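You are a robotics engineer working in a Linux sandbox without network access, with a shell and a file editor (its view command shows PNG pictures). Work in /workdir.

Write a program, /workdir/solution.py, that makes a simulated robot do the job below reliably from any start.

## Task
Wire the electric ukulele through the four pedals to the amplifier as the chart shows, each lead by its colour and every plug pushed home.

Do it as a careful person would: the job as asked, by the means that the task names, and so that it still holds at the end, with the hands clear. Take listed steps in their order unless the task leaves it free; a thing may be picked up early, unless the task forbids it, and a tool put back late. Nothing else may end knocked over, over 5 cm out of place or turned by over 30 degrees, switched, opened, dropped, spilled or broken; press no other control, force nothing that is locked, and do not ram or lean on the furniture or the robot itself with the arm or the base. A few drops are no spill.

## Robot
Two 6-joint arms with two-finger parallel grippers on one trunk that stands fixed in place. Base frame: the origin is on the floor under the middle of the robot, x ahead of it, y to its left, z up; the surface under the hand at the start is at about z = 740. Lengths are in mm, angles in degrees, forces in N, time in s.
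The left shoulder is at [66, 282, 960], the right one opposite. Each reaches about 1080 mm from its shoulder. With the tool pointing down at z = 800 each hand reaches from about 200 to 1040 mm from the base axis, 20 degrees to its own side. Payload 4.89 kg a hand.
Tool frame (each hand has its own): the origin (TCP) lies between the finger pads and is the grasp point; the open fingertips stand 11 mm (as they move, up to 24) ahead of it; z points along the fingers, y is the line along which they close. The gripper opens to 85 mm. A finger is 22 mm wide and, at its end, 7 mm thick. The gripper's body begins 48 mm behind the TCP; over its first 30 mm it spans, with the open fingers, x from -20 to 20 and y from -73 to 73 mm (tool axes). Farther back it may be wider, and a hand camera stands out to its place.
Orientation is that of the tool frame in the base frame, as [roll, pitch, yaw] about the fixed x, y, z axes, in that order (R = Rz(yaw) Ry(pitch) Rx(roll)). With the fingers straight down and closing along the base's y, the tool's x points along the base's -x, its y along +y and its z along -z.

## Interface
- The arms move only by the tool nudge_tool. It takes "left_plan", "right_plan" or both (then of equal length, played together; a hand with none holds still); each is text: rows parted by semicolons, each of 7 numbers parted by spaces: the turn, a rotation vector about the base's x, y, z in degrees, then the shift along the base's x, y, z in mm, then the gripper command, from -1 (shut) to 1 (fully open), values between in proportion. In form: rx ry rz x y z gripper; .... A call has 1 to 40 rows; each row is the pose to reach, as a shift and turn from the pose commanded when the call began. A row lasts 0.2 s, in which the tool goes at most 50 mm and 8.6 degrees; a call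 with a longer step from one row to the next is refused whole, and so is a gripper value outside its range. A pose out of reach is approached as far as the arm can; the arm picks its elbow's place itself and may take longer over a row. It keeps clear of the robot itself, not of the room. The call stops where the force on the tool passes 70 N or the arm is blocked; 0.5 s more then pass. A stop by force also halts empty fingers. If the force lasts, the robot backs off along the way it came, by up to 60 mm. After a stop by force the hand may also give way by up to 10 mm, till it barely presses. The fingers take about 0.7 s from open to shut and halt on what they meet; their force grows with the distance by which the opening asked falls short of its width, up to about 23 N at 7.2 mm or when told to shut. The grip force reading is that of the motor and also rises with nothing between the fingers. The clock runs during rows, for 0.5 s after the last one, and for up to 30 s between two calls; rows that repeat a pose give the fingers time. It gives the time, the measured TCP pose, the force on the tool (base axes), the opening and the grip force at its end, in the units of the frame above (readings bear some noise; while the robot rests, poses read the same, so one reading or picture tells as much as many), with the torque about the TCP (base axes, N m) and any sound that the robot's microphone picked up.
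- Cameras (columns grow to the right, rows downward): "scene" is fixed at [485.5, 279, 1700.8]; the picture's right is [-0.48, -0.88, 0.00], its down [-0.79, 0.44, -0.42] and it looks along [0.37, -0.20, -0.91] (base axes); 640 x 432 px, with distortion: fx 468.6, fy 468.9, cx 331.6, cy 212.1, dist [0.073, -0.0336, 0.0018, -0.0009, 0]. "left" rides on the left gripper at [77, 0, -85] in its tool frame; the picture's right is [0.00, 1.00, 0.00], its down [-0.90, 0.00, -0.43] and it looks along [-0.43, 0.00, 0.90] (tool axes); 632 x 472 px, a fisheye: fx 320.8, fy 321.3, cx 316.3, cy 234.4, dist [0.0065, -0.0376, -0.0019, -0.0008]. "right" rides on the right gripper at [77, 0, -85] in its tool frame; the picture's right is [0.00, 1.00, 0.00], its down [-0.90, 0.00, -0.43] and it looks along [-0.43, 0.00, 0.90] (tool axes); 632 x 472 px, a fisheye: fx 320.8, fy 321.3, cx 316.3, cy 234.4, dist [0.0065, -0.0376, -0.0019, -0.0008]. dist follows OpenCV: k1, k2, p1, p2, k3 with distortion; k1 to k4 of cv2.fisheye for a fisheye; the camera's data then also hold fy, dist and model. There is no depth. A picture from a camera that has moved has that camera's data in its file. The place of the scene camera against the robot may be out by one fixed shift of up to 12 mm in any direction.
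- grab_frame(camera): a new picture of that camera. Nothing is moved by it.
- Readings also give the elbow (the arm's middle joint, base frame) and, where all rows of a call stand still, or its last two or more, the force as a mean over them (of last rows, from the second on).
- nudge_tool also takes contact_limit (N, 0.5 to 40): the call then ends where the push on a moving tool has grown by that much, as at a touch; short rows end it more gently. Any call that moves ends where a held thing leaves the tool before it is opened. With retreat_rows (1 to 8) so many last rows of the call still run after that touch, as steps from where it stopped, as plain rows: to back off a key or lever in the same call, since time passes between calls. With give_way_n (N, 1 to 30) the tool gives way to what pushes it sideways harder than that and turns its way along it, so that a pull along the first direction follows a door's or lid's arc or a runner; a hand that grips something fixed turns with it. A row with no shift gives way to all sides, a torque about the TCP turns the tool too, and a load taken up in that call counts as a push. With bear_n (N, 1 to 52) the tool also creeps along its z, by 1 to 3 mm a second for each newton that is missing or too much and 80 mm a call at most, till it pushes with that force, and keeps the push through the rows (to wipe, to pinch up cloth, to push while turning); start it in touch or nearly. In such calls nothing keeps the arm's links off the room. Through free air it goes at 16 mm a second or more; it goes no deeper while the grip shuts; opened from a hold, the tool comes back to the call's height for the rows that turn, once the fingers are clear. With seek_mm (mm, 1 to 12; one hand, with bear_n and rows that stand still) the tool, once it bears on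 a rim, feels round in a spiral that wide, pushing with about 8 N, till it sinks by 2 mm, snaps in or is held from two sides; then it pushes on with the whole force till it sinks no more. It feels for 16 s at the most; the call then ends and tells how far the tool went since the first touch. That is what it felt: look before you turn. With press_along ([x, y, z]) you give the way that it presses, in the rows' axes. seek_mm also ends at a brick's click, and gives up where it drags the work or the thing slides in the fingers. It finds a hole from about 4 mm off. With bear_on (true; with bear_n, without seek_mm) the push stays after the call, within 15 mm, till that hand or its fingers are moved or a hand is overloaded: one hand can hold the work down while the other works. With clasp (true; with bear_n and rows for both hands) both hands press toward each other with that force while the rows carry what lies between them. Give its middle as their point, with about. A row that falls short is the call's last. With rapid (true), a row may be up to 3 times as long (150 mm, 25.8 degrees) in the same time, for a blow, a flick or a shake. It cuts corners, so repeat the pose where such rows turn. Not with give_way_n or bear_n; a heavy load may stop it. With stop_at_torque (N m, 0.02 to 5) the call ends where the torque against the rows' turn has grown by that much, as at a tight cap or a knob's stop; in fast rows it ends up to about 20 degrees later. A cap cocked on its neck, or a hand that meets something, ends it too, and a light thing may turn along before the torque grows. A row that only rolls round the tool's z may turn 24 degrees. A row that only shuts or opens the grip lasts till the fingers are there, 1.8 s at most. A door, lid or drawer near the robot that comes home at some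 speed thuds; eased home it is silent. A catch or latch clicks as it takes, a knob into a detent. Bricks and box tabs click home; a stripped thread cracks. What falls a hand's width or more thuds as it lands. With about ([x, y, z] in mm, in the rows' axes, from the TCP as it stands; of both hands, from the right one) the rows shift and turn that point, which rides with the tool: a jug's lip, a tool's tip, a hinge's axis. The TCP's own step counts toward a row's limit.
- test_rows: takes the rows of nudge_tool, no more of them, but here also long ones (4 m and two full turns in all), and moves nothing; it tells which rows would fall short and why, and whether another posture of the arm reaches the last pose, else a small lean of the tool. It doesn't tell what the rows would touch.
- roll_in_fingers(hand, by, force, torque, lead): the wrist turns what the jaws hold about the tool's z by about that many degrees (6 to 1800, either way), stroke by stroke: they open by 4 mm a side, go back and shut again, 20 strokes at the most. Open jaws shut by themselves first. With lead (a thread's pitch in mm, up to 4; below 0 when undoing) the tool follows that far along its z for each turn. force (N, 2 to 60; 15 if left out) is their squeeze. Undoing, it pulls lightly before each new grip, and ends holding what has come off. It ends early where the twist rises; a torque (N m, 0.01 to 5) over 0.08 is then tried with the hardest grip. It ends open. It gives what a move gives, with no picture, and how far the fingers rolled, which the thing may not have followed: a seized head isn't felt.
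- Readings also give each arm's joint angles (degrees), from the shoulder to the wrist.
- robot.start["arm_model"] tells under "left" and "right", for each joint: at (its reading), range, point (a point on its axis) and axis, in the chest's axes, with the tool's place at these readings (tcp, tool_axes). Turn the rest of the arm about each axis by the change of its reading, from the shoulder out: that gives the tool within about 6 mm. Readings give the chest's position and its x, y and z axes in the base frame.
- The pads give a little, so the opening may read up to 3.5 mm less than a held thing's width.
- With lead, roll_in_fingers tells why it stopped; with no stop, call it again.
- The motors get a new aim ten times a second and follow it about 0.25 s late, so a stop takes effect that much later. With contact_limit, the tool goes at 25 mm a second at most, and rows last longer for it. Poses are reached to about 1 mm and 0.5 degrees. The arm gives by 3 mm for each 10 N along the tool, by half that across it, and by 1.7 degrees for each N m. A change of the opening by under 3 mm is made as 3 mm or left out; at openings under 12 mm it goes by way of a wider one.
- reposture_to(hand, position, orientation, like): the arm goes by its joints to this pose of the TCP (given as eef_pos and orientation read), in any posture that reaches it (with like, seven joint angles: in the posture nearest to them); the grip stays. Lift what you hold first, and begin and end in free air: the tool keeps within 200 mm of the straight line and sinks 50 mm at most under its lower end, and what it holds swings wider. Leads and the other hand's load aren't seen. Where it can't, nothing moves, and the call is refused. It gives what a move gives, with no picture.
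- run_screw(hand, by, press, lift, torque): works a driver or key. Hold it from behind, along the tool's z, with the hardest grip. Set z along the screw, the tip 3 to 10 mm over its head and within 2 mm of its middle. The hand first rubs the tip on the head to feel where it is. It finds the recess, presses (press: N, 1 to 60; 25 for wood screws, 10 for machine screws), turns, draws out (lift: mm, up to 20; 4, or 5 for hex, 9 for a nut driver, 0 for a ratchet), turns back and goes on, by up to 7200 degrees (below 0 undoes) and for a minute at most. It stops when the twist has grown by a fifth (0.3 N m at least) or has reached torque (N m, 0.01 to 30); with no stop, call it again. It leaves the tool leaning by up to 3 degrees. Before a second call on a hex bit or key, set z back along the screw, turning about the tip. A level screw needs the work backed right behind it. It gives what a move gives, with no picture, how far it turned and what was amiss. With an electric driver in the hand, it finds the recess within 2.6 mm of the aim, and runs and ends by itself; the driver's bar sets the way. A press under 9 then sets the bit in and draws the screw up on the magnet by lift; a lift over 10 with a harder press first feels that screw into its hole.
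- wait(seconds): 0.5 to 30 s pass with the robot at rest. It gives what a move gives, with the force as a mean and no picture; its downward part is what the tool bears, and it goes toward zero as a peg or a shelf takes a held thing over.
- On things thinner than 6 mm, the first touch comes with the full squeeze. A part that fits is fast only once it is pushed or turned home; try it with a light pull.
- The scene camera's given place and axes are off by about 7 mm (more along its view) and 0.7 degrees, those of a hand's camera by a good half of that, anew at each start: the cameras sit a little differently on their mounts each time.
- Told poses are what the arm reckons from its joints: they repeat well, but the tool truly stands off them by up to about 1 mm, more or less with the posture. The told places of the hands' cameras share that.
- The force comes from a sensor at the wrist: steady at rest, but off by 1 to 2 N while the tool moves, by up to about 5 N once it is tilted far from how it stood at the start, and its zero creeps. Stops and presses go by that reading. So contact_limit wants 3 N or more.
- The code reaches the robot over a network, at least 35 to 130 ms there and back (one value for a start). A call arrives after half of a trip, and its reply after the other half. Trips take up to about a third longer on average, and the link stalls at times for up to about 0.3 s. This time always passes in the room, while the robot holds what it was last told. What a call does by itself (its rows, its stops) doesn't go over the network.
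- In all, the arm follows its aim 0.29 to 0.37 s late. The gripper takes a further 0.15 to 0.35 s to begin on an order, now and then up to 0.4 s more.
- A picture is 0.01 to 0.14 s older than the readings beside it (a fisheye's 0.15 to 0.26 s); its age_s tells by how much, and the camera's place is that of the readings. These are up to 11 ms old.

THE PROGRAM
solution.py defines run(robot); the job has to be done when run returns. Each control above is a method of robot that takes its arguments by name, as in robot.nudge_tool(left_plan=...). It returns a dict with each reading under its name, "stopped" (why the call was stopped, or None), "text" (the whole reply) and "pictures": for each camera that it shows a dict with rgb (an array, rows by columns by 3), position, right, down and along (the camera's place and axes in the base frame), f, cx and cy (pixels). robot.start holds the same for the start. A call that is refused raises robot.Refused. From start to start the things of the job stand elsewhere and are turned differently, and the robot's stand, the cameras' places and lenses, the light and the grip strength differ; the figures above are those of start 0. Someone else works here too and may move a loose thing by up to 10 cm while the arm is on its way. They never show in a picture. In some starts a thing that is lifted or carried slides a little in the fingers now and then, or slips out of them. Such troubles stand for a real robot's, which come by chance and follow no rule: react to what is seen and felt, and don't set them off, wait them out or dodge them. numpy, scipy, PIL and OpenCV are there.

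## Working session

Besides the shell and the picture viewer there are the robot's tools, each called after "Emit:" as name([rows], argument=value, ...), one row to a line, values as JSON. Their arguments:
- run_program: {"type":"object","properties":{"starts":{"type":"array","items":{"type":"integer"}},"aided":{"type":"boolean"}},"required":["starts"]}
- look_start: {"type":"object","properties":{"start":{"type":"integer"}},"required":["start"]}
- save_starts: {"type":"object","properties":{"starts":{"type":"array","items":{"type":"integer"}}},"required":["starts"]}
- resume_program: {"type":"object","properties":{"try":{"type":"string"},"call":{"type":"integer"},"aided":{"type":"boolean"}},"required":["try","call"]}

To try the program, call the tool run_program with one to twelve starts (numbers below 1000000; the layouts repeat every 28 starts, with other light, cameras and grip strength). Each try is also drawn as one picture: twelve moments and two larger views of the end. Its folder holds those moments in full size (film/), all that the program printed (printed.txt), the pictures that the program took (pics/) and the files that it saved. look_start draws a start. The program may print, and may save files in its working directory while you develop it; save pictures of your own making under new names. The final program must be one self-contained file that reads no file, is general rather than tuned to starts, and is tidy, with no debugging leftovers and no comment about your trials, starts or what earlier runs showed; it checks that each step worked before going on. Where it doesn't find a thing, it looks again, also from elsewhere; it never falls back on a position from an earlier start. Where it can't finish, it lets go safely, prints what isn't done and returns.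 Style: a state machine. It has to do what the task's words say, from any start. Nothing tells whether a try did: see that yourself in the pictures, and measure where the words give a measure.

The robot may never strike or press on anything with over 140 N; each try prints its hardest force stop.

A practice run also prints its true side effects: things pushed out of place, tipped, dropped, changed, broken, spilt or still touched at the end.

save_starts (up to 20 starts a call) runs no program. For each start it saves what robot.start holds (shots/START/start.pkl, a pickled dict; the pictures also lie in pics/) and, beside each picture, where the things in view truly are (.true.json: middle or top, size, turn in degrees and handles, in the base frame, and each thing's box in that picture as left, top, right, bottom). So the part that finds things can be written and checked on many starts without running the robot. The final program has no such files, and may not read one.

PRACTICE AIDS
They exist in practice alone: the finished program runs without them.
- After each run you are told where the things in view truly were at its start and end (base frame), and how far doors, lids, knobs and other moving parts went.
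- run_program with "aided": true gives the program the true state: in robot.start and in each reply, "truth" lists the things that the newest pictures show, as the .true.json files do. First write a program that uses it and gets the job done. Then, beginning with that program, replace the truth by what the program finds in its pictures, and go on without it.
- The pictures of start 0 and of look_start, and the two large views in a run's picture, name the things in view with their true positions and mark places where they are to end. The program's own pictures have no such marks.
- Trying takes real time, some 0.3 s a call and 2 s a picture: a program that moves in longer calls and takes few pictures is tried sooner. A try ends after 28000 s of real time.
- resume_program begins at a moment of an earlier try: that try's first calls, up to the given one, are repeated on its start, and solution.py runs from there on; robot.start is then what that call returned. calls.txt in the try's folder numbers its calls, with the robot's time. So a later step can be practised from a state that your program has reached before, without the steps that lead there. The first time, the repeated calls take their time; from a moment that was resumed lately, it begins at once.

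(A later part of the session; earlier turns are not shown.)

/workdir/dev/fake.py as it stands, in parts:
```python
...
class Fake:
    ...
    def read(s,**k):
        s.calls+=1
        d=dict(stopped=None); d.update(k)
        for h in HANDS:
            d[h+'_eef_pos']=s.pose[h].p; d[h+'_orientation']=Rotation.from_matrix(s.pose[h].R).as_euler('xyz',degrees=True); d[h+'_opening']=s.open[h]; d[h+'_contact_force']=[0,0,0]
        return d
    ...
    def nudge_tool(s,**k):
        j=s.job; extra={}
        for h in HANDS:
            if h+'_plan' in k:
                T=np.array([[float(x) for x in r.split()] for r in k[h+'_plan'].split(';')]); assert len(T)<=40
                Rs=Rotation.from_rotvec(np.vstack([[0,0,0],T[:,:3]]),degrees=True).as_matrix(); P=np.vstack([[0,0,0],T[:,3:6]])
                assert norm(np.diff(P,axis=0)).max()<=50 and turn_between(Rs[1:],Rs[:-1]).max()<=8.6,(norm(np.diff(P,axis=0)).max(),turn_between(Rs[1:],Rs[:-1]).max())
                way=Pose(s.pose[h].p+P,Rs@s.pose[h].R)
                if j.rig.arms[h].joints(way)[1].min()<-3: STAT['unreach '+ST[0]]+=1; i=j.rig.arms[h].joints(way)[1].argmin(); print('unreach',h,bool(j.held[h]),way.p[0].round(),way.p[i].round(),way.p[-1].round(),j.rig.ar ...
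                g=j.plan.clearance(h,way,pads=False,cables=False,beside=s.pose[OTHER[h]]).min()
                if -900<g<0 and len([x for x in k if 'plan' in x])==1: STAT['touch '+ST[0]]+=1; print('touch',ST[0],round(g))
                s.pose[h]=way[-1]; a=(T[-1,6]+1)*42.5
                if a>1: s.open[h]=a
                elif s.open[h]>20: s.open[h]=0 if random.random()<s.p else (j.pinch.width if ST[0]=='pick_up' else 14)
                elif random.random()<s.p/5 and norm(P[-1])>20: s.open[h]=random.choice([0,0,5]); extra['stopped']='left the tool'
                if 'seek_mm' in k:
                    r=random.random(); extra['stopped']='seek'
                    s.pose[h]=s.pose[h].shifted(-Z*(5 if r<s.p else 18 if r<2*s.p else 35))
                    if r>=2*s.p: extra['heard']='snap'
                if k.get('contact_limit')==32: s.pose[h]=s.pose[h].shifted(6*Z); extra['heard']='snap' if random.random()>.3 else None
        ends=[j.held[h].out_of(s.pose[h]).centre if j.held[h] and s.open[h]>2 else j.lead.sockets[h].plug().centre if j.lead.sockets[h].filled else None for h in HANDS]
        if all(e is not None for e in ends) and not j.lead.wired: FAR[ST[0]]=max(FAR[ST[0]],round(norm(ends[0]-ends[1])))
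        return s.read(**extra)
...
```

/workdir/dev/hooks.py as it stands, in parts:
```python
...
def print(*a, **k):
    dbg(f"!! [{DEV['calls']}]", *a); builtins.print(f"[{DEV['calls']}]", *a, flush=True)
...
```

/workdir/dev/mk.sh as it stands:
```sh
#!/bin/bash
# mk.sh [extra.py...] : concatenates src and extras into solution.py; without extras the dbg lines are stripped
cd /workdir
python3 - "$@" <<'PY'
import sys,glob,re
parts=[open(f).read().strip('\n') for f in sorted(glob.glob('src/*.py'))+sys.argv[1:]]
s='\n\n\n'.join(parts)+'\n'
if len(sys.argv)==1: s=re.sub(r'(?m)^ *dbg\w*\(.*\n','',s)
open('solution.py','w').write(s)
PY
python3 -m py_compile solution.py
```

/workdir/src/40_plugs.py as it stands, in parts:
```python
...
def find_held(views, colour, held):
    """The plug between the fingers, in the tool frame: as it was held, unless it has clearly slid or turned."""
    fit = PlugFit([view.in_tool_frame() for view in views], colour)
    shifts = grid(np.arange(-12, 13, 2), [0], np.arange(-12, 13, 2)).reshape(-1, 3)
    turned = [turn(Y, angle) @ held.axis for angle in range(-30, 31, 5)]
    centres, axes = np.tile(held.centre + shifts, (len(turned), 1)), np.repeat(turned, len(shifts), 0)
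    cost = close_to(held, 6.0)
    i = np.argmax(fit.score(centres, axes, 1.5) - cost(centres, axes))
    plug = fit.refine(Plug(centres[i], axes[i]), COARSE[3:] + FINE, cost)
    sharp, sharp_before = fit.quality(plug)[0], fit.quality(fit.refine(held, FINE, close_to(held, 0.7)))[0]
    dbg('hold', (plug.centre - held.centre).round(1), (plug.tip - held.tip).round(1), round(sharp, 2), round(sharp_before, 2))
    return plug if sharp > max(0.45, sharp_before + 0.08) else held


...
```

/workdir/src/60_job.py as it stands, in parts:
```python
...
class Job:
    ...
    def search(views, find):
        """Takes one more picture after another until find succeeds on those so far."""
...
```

```bash
cd /workdir; cat > /tmp/h.py <<'EOF'
import glob,re,numpy as np
rows=[]
for f in sorted(glob.glob('/workdir/runs/0[12][0-9]_*/log.txt')):
    if not re.search(r'runs/0(17|18|23|24)',f): continue
    L=open(f).read().split('\n')
    for i,l in enumerate(L):
        if l.startswith('hold'):
            v=[float(x) for x in re.findall(r'-?\d+\.?\d*',l)]
            if len(v)!=8: continue
            nxt=[x for x in L[i+1:i+4] if x.startswith('PUSHED')]
            lat=v[3]*.766-v[5]*.643
            rows.append((f[14:-8],round(lat,1),v[4],v[6],round(v[6]-v[7],2),nxt[0][7:] if nxt else ''))
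for r in rows:
    if abs(r[1])>2.2 or abs(r[2])>2 or r[4]>0.02: print(r)
print(len(rows))
EOF
python3 /tmp/h.py
```

```text
('017_start0', 2.3, -0.3, 0.54, 0.0, 'red left 150 0 depth 30.7 snap [-0.4 -1.   1.7] [[0.2, 0.1, -19.1]]')
('017_start10', -11.3, 12.3, 0.34, -0.25, 'white right -150 0 depth 29.8 snap [-3.   2.3  3.7] [[0.0, -0.2, -28.3]]')
('017_start26', -7.3, 0.3, 0.53, 0.16, 'green left 200 0 depth 29.7 snap [-2.7  1.8  4.1] [[-2.0, -1.1, -29.5]]')
('017_start26', -2.3, 0.1, 0.57, 0.02, 'white left 190 0 depth 29.4 snap [-3.4  1.   3.7] [[-3.1, -1.0, -29.9]]')
('017_start34', -2.3, -0.4, 0.58, -0.01, 'yellow left 180 0 depth 29.2 snap [-1.1  0.1  2.3] [[-0.8, 0.0, -18.7]]')
('017_start39', -2.5, -0.6, 0.47, -0.01, 'blue left 180 0 depth 30.1 snap [-1.1  2.2  3.7] [[-0.5, 0.2, -18.7]]')
('017_start43', 2.4, 0.5, 0.51, 0.01, 'green left 200 0 depth 30.2 snap [ 0.3 -1.5  1.1] [[-1.8, -0.6, -19.4]]')
('018_start1', 2.3, -0.6, 0.6, 0.0, 'red right -150 0 depth 29.3 snap [-0.1  0.8  5. ] [[-1.7, -0.4, -29.0]]')
('018_start1', 2.9, -0.9, 0.61, 0.02, 'red right -150 0 depth 29.9 snap [0.9 1.2 5.1] [[-0.6, -0.3, -18.7]]')
('018_start1', 4.3, -0.6, 0.6, 0.03, 'yellow right -150 0 depth 30.8 snap [0.9 0.4 5.9] [[-2.8, -0.9, -28.7]]')
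('018_start1', 2.4, -0.3, 0.58, 0.02, 'white right -150 0 depth 29.1 snap [1.6 0.1 6.1] [[-1.2, -0.7, -27.5]]')
('018_start2', 3.5, 0.6, 0.55, 0.03, 'red left 150 0 depth 28.9 snap [-1.8  0.4  3.9] [[-3.2, 1.0, -21.1]]')
('018_start2', 4.0, 0.3, 0.43, -0.05, 'green left 200 0 depth 30.3 snap [1.3 0.  1.4] [[-1.2, -0.7, -18.9]]')
('018_start2', 2.4, 0.4, 0.56, 0.02, 'blue left 180 0 depth 28.5 snap [0.6 1.2 2.3] [[-0.5, -0.3, -25.8]]')
('018_start2', -2.5, 0.8, 0.57, 0.03, 'blue left 180 0 depth 28.0 snap [0.4 0.  1.8] [[0.3, -0.4, -28.8]]')
('018_start23', 2.9, -0.1, 0.59, 0.01, 'red right -150 0 depth 30.1 snap [1.8 1.  1. ] [[0.3, 0.0, -18.3]]')
('018_start8', 2.8, -0.1, 0.59, 0.01, 'blue left 210 0 depth 29.6 snap [0.8 0.4 2. ] [[-0.6, -0.3, -18.7]]')
('018_start8', -2.5, -0.5, 0.57, -0.01, 'yellow left 180 0 depth 29.7 snap [-0.4  0.2  2.9] [[-1.5, 0.4, -29.1]]')
('023_start111', -2.3, 0.3, 0.53, 0.01, 'white left 150 0 depth 31.5 snap [-1.  -2.7  2.8] [[0.0, -0.2, -18.6]]')
('023_start111', -2.5, 0.7, 0.55, 0.01, 'green left 150 0 depth 30.9 snap [-1.1 -0.8  1.8] [[-1.1, -0.4, -29.0]]')
('023_start111', -0.4, 0.3, 0.54, 0.04, 'yellow left 180 0 depth 28.9 snap [ 0.5 -3.1  2.6] [[-0.2, 0.0, -28.5]]')
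('023_start111', -2.3, 0.6, 0.58, 0.03, 'yellow right -180 0 depth 30.6 snap [-2.7 -2.1  0.6] [[-0.5, -0.2, -18.9]]')
('023_start56', -3.9, -1.6, 0.59, -0.01, 'blue right -190 0 depth 30.8 snap [ 1.3 -1.8  2.9] [[-0.6, 0.2, -20.7]]')
('023_start90', 2.7, 0.9, 0.5, 0.01, 'white left 150 0 depth 29.6 snap [-1.8  3.  -1.2] [[-1.0, -0.8, -30.3]]')
('023_start90', -2.9, 0.3, 0.57, 0.02, 'blue left 150 0 depth 30.9 snap [-2.8  2.2 -0.8] [[-2.0, 0.3, -29.8]]')
('023_start95', 2.2, 1.3, 0.53, 0.22, 'red right -150 0 depth 26.9 None [0.6 0.2 1.8] [[3.8, 2.6, -25.4]]')
('023_start99', 3.3, 0.0, 0.54, 0.02, 'red left 150 0 depth 28.5 snap [-1.3  0.3  1.3] [[-2.0, 1.2, -19.7]]')
('023_start99', 4.4, 0.2, 0.61, 0.03, 'green right -190 0 depth 30.9 snap [-0.1  0.   1.4] [[3.2, -0.7, -30.1]]')
('024_start32', -2.5, 1.0, 0.5, 0.15, 'white left 150 0 depth 30.4 snap [-0.2  0.5  2.9] [[-0.8, 0.5, -29.4]]')
('024_start32', -2.2, 0.6, 0.56, 0.17, 'white right -150 0 depth 32.0 snap [1.2 1.2 2.2] [[0.5, 0.4, -20.6]]')
('024_start32', 0.7, 0.5, 0.52, 0.27, 'green left 150 0 depth 30.8 snap [0.3 0.3 3.1] [[-0.2, 0.1, -30.6]]')
('024_start32', -3.3, 0.9, 0.59, 0.3, 'green right -150 0 depth 31.0 snap [1.3 0.6 1.2] [[-0.7, -0.2, -18.5]]')
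('024_start33', 4.7, 0.3, 0.58, 0.02, 'blue right -190 0 depth 29.5 snap [-4.6 -0.7  0.3] [[-2.3, 0.3, -26.9]]')
('024_start33', -6.6, 1.1, 0.53, 0.1, 'yellow left 200 0 depth 29.7 snap [-0.2  2.2  1.3] [[-1.2, -0.9, -27.8]]')
('024_start33', -7.3, 0.9, 0.59, 0.1, 'yellow right -160 0 depth 30.0 snap [-3.5 -1.   0.9] [[0.0, -0.1, -18.6]]')
('024_start33', -5.1, 1.4, 0.56, 0.1, 'green left 180 0 depth 29.6 snap [-1.3  2.3  0.2] [[-4.1, -0.9, -30.4]]')
('024_start33', 3.5, 0.4, 0.6, 0.09, 'green right -190 0 depth 30.6 snap [-3.9 -1.3  0.4] [[0.5, -0.5, -21.2]]')
('024_start35', -4.7, -0.7, 0.59, 0.03, 'red right -150 0 depth 0.5 None [3.1 2.2 9. ] [[-0.3, -0.1, -1.2]]')
('024_start35', 6.5, -1.0, 0.53, 0.24, 'red left 150 0 depth 29.2 snap [0.2 0.8 2.4] [[-1.9, 0.6, -19.7]]')
('024_start35', 5.2, -0.8, 0.49, 0.16, 'green left 150 0 depth 2.3 None [-0.2 -2.9  8.8] [[-0.3, 0.3, -1.4]]')
('024_start35', -4.0, -0.9, 0.6, 0.19, 'green right -150 0 depth 30.9 snap [ 1.2 -0.3  2.4] [[1.1, 0.8, -20.6]]')
('024_start37', -5.5, 0.9, 0.6, 0.2, 'red right -150 0 depth 30.1 snap [ 0.7 -1.3  1.4] [[-1.6, -0.9, -30.0]]')
('024_start37', 4.3, 0.3, 0.54, 0.01, 'red left 150 0 depth 32.4 snap [ 0.6 -0.9  0.4] [[-1.6, 1.1, -21.4]]')
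('024_start37', -11.5, 0.3, 0.61, 0.06, 'white right -150 0 depth 7.4 None [ 0.7 -3.1  8.1] [[2.9, -1.9, -3.4]]')
('024_start37', -2.3, 0.4, 0.57, 0.0, 'yellow left 180 0 depth 29.2 snap [-1.3 -1.2  0.6] [[-1.6, -0.1, -28.9]]')
('024_start42', 4.3, -1.2, 0.51, 0.17, 'white left 150 0 depth 30.4 snap [1.5 1.5 3.2] [[0.3, -0.1, -19.4]]')
('024_start42', -4.4, -0.1, 0.58, 0.01, 'white right -150 0 depth 31.4 snap [ 1.6 -0.2  1.7] [[-3.4, -2.1, -29.8]]')
('024_start42', 5.0, -0.7, 0.57, 0.16, 'blue left 150 0 depth 29.6 snap [2.2 1.9 2. ] [[-1.1, 0.8, -28.9]]')
('024_start42', 7.6, -1.2, 0.58, 0.04, 'blue right -190 0 depth 0.6 None [-0.1 -0.1  7. ] [[0.0, 0.4, -1.2]]')
('024_start42', 10.5, -0.7, 0.54, 0.03, 'blue right -190 0 depth 1.4 None [-1.7  1.4  6.8] [[-0.1, 0.3, 0.0]]')
('024_start42', 11.6, -0.4, 0.53, 0.05, 'blue right -190 0 depth 1.5 None [-1.  -0.2  7.2] [[0.0, 0.4, 0.0]]')
('024_start45', -1.9, 0.9, 0.51, 0.12, 'yellow left 210 0 depth 29.3 snap [ 2.2 -1.1  4. ] [[-3.3, -2.0, -21.1]]')
('024_start45', 0.9, 0.4, 0.58, 0.22, 'yellow right -160 0 depth 30.6 snap [ 0.1 -1.1  2.9] [[-0.1, 0.0, -18.7]]')
('024_start45', -5.6, 0.6, 0.59, 0.21, 'green left 190 0 depth 30.2 snap [-0.6 -0.4  4.3] [[1.7, 0.0, -19.8]]')
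('024_start45', 4.6, -0.3, 0.57, 0.19, 'green right -190 0 depth 31.5 snap [ 0.1 -0.6  3.2] [[1.2, -0.2, -20.6]]')
('024_start48', 9.0, -0.4, 0.54, 0.06, 'blue left 150 0 depth 3.8 None [0.2 0.9 6.5] [[0.3, 0.4, -1.1]]')
('024_start48', -6.2, 0.2, 0.62, 0.22, 'blue right -180 0 depth 30.5 snap [0.2 1.1 2.3] [[0.5, 0.6, -20.1]]')
('024_start48', -4.8, -0.2, 0.58, 0.25, 'yellow left 190 0 depth 29.2 snap [ 1.4 -1.1  3.7] [[-1.8, -0.2, -29.6]]')
('024_start48', -3.8, -0.2, 0.6, 0.19, 'yellow right -160 0 depth 30.5 snap [0.6 1.8 2.7] [[1.3, 0.3, -20.0]]')
('024_start48', 2.5, 0.0, 0.55, 0.01, 'green left 190 0 depth 30.0 snap [ 1.2 -1.1  4.7] [[-0.8, -0.4, -18.4]]')
('024_start48', -3.1, -0.0, 0.55, -0.02, 'blue left 180 0 depth 30.3 snap [ 0.6 -0.8  3.4] [[-0.7, -0.2, -19.4]]')
('024_start53', -3.5, -0.5, 0.56, 0.16, 'white right -150 0 depth 17.6 None [ 0.4 -1.3  0. ] [[-0.1, -0.4, -7.8]]')
('024_start53', -4.0, -0.8, 0.55, 0.05, 'blue right -200 0 depth 10.7 None [-1.9  0.8  1. ] [[-2.7, -2.0, -1.3]]')
('024_start53', 3.3, -0.0, 0.55, 0.01, 'green left 190 0 depth 29.7 snap [1.  0.9 2.6] [[-0.9, -0.2, -19.6]]')
('024_start53', 3.3, 0.4, 0.56, 0.01, 'blue left 180 0 depth 30.6 snap [-0.4  0.2  2.6] [[-1.1, -0.1, -19.6]]')
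283
```

```bash
cd /workdir; sed -i 's/sharp_before + 0.08) else held/sharp_before + 0.025) else held/' src/40_plugs.py; sed -i "s/k.get('contact_limit')==32/k.get('contact_limit')==28/" dev/fake.py; cat src/30_sight.py; dev/mk.sh; awk 'length>120{print FILENAME": "FNR": "length}' solution.py; python3 -m pyflakes solution.py 2>&1 | head
```

```text
# ------------------------------------------------------------------------------- colours, patterns

HUES = {"red": (1, 10), "orange": (30, 12), "yellow": (48, 9), "green": (128, 24),
        "teal": (180, 14), "blue": (218, 14), "purple": (267, 18)}


def ramp(value, low, high):
    return np.clip((value - low) / (high - low), 0, 1)


def tint(rgb, colour):
    """How much balanced colours (the table reads 100) look like the named one, from 0 to 1."""
    hue, saturation, value = np.moveaxis(cv2.cvtColor(rgb, cv2.COLOR_RGB2HSV), -1, 0)
    if colour == "white":
        return ramp(rgb.min(axis=-1), 90, 165) * ramp(saturation, 0.4, 0.25)
    if colour == "black":
        return ramp(value, 75, 45)
    middle, width = HUES[colour]
    off = np.abs((hue - middle + 180) % 360 - 180)
    return ramp(saturation, 0.22, 0.5) * ramp(off, width + 7, width) * ramp(value, 18, 32)


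def grid(*axes):
    return np.stack(np.meshgrid(*axes, indexing="ij"), -1).astype(float)


def patch(middle, reach, step):
    """A level square of points round a middle."""
    span = np.arange(-reach, reach + step / 2, step)
    return np.asarray(middle, float) + grid(span, span, [0])[:, :, 0]


def peaks(score, radius, floor):
    """Indices of the local maxima above a floor, the best first."""
    found = np.argwhere((score >= maximum_filter(score, 2 * radius + 1)) & (score > floor))
    return [tuple(i) for i in found[np.argsort(-score[tuple(found.T)])]]


def match(views, images, bright, dim, xs, ys, yaws):
    """Place (x, y, yaw) and contrast of the best fit of a pattern of bright and dim points."""
    points = np.vstack([bright, dim])

    def contrast(places, yaw):
        spots = places[:, None] + points @ turn(Z, yaw).T
        values = np.mean([view.sample(image, spots) for view, image in zip(views, images)], axis=0)
        high, low = values[:, :len(bright)], values[:, len(bright):]
        return high.mean(axis=1) - low.mean(axis=1) - 0.3 * (high.std(axis=1) + low.std(axis=1))

    steps = np.array([xs[1] - xs[0], ys[1] - ys[0], yaws[1] - yaws[0]], float)
    for _ in range(4):
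        places = grid(xs, ys, [0]).reshape(-1, 3)
        scores = np.array([contrast(places, yaw) for yaw in yaws])
        i, j = np.unravel_index(scores.argmax(), scores.shape)
        best = np.r_[places[j, :2], yaws[i]]
        steps /= 2
        xs, ys, yaws = best[:, None] + steps[:, None] * np.arange(-4, 5)
    return best, scores.max()


# ----------------------------------------------------------------------------------------- sockets

HOLE_RADIUS, RING_RADIUS, CLEAR_RADIUS = 3.4, 4.6, 8.5


def socket_marks(view, middle, reach, step=0.33):
    """Points on a level face that look like a socket, a dark hole in a ring; each with its score."""
    radius = norm(patch((0, 0, 0), step * round(CLEAR_RADIUS / step), step))
    inside = radius <= CLEAR_RADIUS
    shapes = [np.ones_like(radius)] + [ramp(radius, r - 0.9, r + 0.9) for r in (HOLE_RADIUS, RING_RADIUS)]
    basis, triangle = np.linalg.qr(np.stack([(shape * inside).ravel() for shape in shapes], -1))
    points = patch(middle, reach + CLEAR_RADIUS, step)
    value = view.sample(view.rgb.max(axis=-1), points)
    parts = np.stack([cv2.filter2D(value, -1, b.reshape(radius.shape)) for b in basis.T], -1)
    spread = cv2.filter2D(value * value, -1, inside.astype(float)) - parts[..., 0] ** 2
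    rise = parts @ np.linalg.inv(triangle)[1]
    score = (parts[..., 1] ** 2 + parts[..., 2] ** 2) / (spread + 9 * inside.sum()) * (rise > 8)
    score[np.abs(points - middle).max(axis=-1) > reach] = 0
    marks = []
    for i, j in peaks(score, round(4 / step), 0.35):
        near = np.s_[i - 2:i + 3, j - 2:j + 3]
        weight = np.maximum(score[near] - 0.9 * score[i, j], 0)[..., None]
        marks.append(((points[near] * weight).sum(axis=(0, 1)) / weight.sum(), score[i, j]))
    return marks


def face_tint(view, point, colour):
    """How much the face round a socket has the named colour."""
    ring = point + 7.5 * np.array([[heading(angle) for angle in range(0, 360, 20)]])
    return tint(view.sample(view.rgb, ring), colour).mean()


def adjust_cameras(rig, sightings, points):
    """Fits both cameras' mounts and the points to sightings (view, key, pixel); gives the points."""
    keys = list(points)
    views = list({id(view): view for view, _, _ in sightings}.values())
    guess = np.array([points[key] for key in keys])
    leeway = np.tile([3.0, 3.0, 8.0, 0.4, 0.4, 0.4], 2)

    def misfit(x):
        for view in views:
            view.remount(x[:12].reshape(2, 6)[HANDS.index(view.hand)])
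        places = x[12:].reshape(-1, 3)
        errors = [(view.project(places[keys.index(key)]) - pixel) / 0.7 for view, key, pixel in sightings]
        return np.concatenate(errors + [x[:12] / leeway, (places - guess).ravel() / 10])

    x = least_squares(misfit, np.r_[np.zeros(12), guess.ravel()], loss="soft_l1").x
    rig.mount = dict(zip(HANDS, x[:12].reshape(2, 6)))
    if np.median(np.abs(misfit(x))) > 2:
        raise Setback("the pictures of the pedals do not agree")
    dbg('calibration', len(sightings), np.median(np.abs(misfit(x))).round(2), x[:12].round(1))
    return dict(zip(keys, x[12:].reshape(-1, 3)))


# ------------------------------------------------------------------------------------------ pedals

PEDALS = ("white", "purple", "orange", "teal")
PEDAL_FACE_Z, PEDAL_SIZE, SOCKET_SPACING = 791.5, (90.0, 100.0, 62.0), 56.0


def find_pedal(views, colour):
    """The two sockets of the pedal of that colour, the left one first."""
    face = grid([-10, 20, 35], [-42, 0, 42], [PEDAL_FACE_Z]).reshape(-1, 3)
    rim = np.vstack([grid(*axes, [PEDAL_FACE_Z]).reshape(-1, 3)
                     for axes in (([-58, 58], [-35, 0, 35]), ([-25, 25], [-70, 70]))])
    fits = []
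    for view in views:
        place, score = match([view], [cv2.blur(tint(view.rgb, colour), (5, 5))], face, rim,
                             np.arange(600, 840, 8), np.arange(-480, 480, 8), np.arange(-20, 21, 10))
        fits.append((score - abs(place[1] - view.eye.p[1]) / 1000, view, place))
    for _, view, place in sorted(fits, key=lambda fit: -fit[0]):
        marks = [(point, score) for point, score in socket_marks(view, np.r_[place[:2], PEDAL_FACE_Z], 60, 0.5)
                 if face_tint(view, point, colour) > 0.4]
        pairs = [(s + t, a, b) for (a, s), (b, t) in itertools.permutations(marks, 2)
                 if abs(norm(a - b) - SOCKET_SPACING) < 3 and a[1] - b[1] > 0.8 * SOCKET_SPACING]
        if pairs:
            return max(pairs, key=lambda pair: pair[0])[1:]
    raise Setback(f"the {colour} pedal is not seen")


def word_width(views, socket):
    """How wide the word under a pedal's socket is; IN is narrower than OUT."""
    across = np.arange(-17, 17.1, 0.5)
    area = socket + grid(np.arange(-22, -13, 0.5), across, [0])[:, :, 0]
    view = min(views, key=lambda view: norm(view.project(socket) - view.centre + [0, 60]))
    plain = view.sample(view.rgb, patch(socket + 9 * X, 2, 1)).mean(axis=(0, 1))
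    ink = norm(view.sample(view.rgb, area) - plain).max(axis=0)
    return np.ptp(across[ink > 0.6 * ink.max()])


# ------------------------------------------------------------------------------ ukulele, amplifier

UKULELE, AMPLIFIER = "red", "black"
UKULELE_FACE_Z, AMP_FACE_Z, AMP_SIZE, AMP_SOCKET = 776.5, 840.0, (108.0, 126.0, 112.0), (34.5, 33.0, 0.0)


def find_ukulele(view, near):
    """The socket in the ukulele's red body, and the room that the body takes."""
    points = patch(np.r_[near[:2], UKULELE_FACE_Z], 240, 4)
    body = cv2.blur(tint(view.sample(view.rgb, points), UKULELE), (15, 15)) > 0.8
    if body.sum() > 100:
        for point, score in socket_marks(view, np.median(points[body], axis=0), 130, 0.5):
            if score > 0.75 and face_tint(view, point, UKULELE) > 0.7:
                return point, Box.standing(point + [70, 55, 0], 0, (270, 180, 46), TABLE_Z)
    raise Setback("the ukulele's socket is not seen")


def find_amplifier(view, near):
    """The amplifier's socket and box, found by its pale knobs and lettering on the dark top."""
    pale = np.vstack([grid([-41, -35], [-37, -31, -3, 3, 31, 37], [AMP_FACE_Z + 11]).reshape(-1, 3),
                      grid([-7], [-17, -10, 8, 22], [AMP_FACE_Z]).reshape(-1, 3), [(14, 32, AMP_FACE_Z)]])
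    dark = np.vstack([grid([-38], [-53, -17, 17, 53] * 2, [AMP_FACE_Z + 6]).reshape(-1, 3),
                      grid([15, 30, 44], [-48, -20, 8, 52], [AMP_FACE_Z]).reshape(-1, 3),
                      grid([-10], [-48, 48], [AMP_FACE_Z]).reshape(-1, 3)])
    paleness = cv2.blur(ramp(view.rgb.min(axis=-1), 45, 140) + ramp(view.rgb.max(axis=-1), 45, 170), (5, 5)) / 2
    place, score = match([view], [paleness], pale, dark, near[0] + np.arange(-190, 150, 5),
                         near[1] + np.arange(-220, 180, 5), np.arange(-72, 73, 8))
    box = Box.standing(place, place[2], AMP_SIZE, TABLE_Z)
    marks = socket_marks(view, np.r_[box.pose.out(AMP_SOCKET)[:2], AMP_FACE_Z], 7)
    if score < 0.55 or not marks:
        raise Setback("the amplifier's socket is not seen")
    return marks[0][0], box


LOOSE = {UKULELE: find_ukulele, AMPLIFIER: find_amplifier}


# ------------------------------------------------------------------------------------------- chart

LEAD_COLOURS = ("red", "yellow", "green", "blue", "white")
CHART_LEAN, CHART_SIZE = 30.0, (420.0, 310.0)
CHART_ROWS, CHART_COLUMN = 38.0 + 48.0 * np.arange(4, -1, -1), 129.0


def on_chart(across, up):
    """Points on the chart, which faces -x and has the middle of its foot at the origin."""
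    flat = grid(across, up).reshape(-1, 2)
    return flat[:, :1] * Y + flat[:, 1:] * (sin(CHART_LEAN) * X + cos(CHART_LEAN) * Z) + TABLE_Z * Z


def read_chart(views):
    """The chart's rows as (device out, lead, device in), devices by their colour, and the chart's box."""
    labels = on_chart([side * CHART_COLUMN + d for side in (-1, 1) for d in (-60, 60)],
                      np.r_[CHART_ROWS - 11, CHART_ROWS + 11])
    paper = np.vstack([on_chart([-160, -100, 100, 160], np.r_[CHART_ROWS + 24, CHART_ROWS[-1] - 26]),
                       on_chart([-203, 203], CHART_ROWS), on_chart([-53, 53], CHART_ROWS + 15)])
    inks = [1 - view.rgb.min(axis=-1) / cv2.dilate(view.rgb.max(axis=-1) + 1, np.ones((25, 25))) for view in views]
    place, _ = match(views, [cv2.blur(ink, (3, 3)) for ink in inks], labels, paper,
                     np.arange(900, 1260, 7), np.arange(-350, 350, 10), np.arange(-40, 41, 4))
    frame = Pose(np.r_[place[:2], 0], turn(Z, place[2]))

    def colours(view, across, up):
        return view.sample(view.rgb, (frame.p + on_chart(across, up) @ frame.R.T)[None])

    def column(middle, width, height, names):
        likeness = np.zeros((len(CHART_ROWS), len(names)))
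        for view, (row, up) in itertools.product(views, enumerate(CHART_ROWS)):
            cell = colours(view, middle + np.linspace(-width, width, 25), up + np.linspace(-height, height, 7))
            cell *= 170 / (np.median(colours(view, [-53, -45, 45, 53], up + np.array([-16, 16])), axis=1) + 1)
            likeness[row] += [0.2 if name == "white" else tint(cell, name).mean() for name in names]
        if sorted(likeness.argmax(axis=1)) != list(range(len(names))):
            raise Setback("the chart cannot be read")
        return [names[i] for i in likeness.argmax(axis=1)]

    rows = zip(column(CHART_COLUMN, 60, 14, (UKULELE,) + PEDALS), column(0, 45, 4, LEAD_COLOURS),
               column(-CHART_COLUMN, 60, 14, (AMPLIFIER,) + PEDALS))
    middle = frame.out(on_chart([0], [CHART_SIZE[1] / 2])[0])
    return list(rows), Box(Pose(middle, frame.R @ turn(Y, CHART_LEAN)), np.r_[3, CHART_SIZE] / 2)
solution.py: 259: 122
solution.py: 679: 124
solution.py: 704: 121
solution.py: 768: 123
solution.py: 791: 129
solution.py: 813: 121
solution.py: 906: 122
solution.py: 918: 122
solution.py: 1137: 123
solution.py: 1139: 121
solution.py: 1365: 128
solution.py: 1427: 121
solution.py: 1459: 127
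python3.13: No module named pyflakes
```

```bash
cd /workdir; timeout 550 dev/py fake.py 0.12 6 2>&1 | tail -70
```

```text
015_start0 368 9 11
touch insert 0
touch insert 0
touch insert -1
015_start3 438 12 13
015_start10 343 8 9
015_start13 301 3 9
015_start26 305 6 8
touch insert 0
touch insert 0
touch insert 0
015_start43 328 7 8
6 All leads are wiC.
37 dangle
3 dangle: * the tool
41 find
6 finish
73 insert
6 insert: * the tool
2 insert: the * hand has missed the C plug
7 inspect
41 pick_up
1 pick_up: no C plug is seen where a hand can take it
2 pick_up: the * hand could not lift the C plug
5 pick_up: the * hand has missed the C plug
3 put_off
99 take
5 take: the * hand cannot get to the hanging C plug
21 take: the * hand has missed the C plug
6 touch insert
4 unplug
Counter({'dangle': 343, 'insert': 258})
Counter({"('azimuth', np.int64(140))": 43, "('azimuth', np.int64(-140))": 41, "('azimuth', np.int64(100))": 3, "('CAUGHT', 'left')": 2, "('azimuth', np.int64(-160))": 2, "('azimuth', np.int64(160))": 2, "('azimuth', np.int64(-120))": 2, "('azimuth', np.int64(120))": 1})
```

```bash
cd /workdir; awk 'length>120{print FNR": "$0}' solution.py; python3 - <<'EOF'
import ast,re,collections
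s=open('/workdir/solution.py').read(); t=ast.parse(s)
words=collections.Counter(re.findall(r'[A-Za-z_]\w*',s))
for n in ast.walk(t):
    names=[]
    if isinstance(n,(ast.FunctionDef,ast.ClassDef)): names=[n.name]
    if isinstance(n,ast.Name) and isinstance(n.ctx,ast.Store): names=[n.id]
    if isinstance(n,ast.Attribute) and isinstance(n.ctx,ast.Store): names=[n.attr]
    if isinstance(n,ast.alias): names=[n.asname or n.name]
    for x in names:
        if words[x]<2: print('once',x)
for f in ast.walk(t):
    if isinstance(f,ast.FunctionDef):
        st={n.id for n in ast.walk(f) if isinstance(n,ast.Name) and isinstance(n.ctx,ast.Store)}|{a.arg for a in f.args.args}
        ld={n.id for n in ast.walk(f) if isinstance(n,ast.Name) and isinstance(n.ctx,ast.Load)}
        u=st-ld-{'_'}
        if u: print(f.name,u)
EOF
```

```text
259:         self.eye = Pose(self.told.out(mount[:3]), self.told.R @ Rotation.from_rotvec(mount[3:], degrees=True).as_matrix())
679:     return lambda centres, axes: (norm(centres - plug.centre) ** 2 + norm(30 * (axes - plug.axis)) ** 2) / leeway ** 2 / 100
704:             barrel, heel, flank = (centres[:, None] + spots @ basis for spots in (BARREL_SPOTS, BOOT_SPOTS, FLANK_SPOTS))
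768:     return min([(jaws.distance(plug.centre + along[:, None] * plug.axis) - radii).min() for plug in plugs], default=np.inf)
791:         painted = layers[1][tuple(np.clip(view.project(centres)[:, ::-1].astype(int), 0, np.array(layers[1].shape) - 1).T)] > 0.2
813:     """By how much the plug in the socket at a point is seen to stand above its seat; infinite where the hole is bare."""
906:                 needed = np.minimum(ends[0] - 3 + 0.2 * norm(path.p - start.p), ends[1] - 3 + 0.2 * norm(path.p - goal.p))
918:         """Follows a path gently and tells whether it got through; a hand that is held back returns nearly all the way."""
1137:             stances = ((180, 0), (180 + side * 70, 0), (180 + side * 35, 25), (180, 35), (side * 125, 35), (side * 110, 0))
1139:             views += self.views_from(hand, [facing(middle + side * 60 * Y, leaning(*stance), 230) for stance in stances])
1365:             plan.cables["hanging"] = Box(Pose(plug.centre - 80 * plug.axis, frame_along(plug.axis, X)), np.array([125, 10, 10]))
1427:         """Brings one plug low over its socket while the other hand keeps the cable slack; gives a picture on the way."""
1459:         point, self.plan.solid[socket.device] = self.search(views(), lambda seen: LOOSE[socket.device](seen[-1], socket.point))
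once __getitem__
once at_height
```

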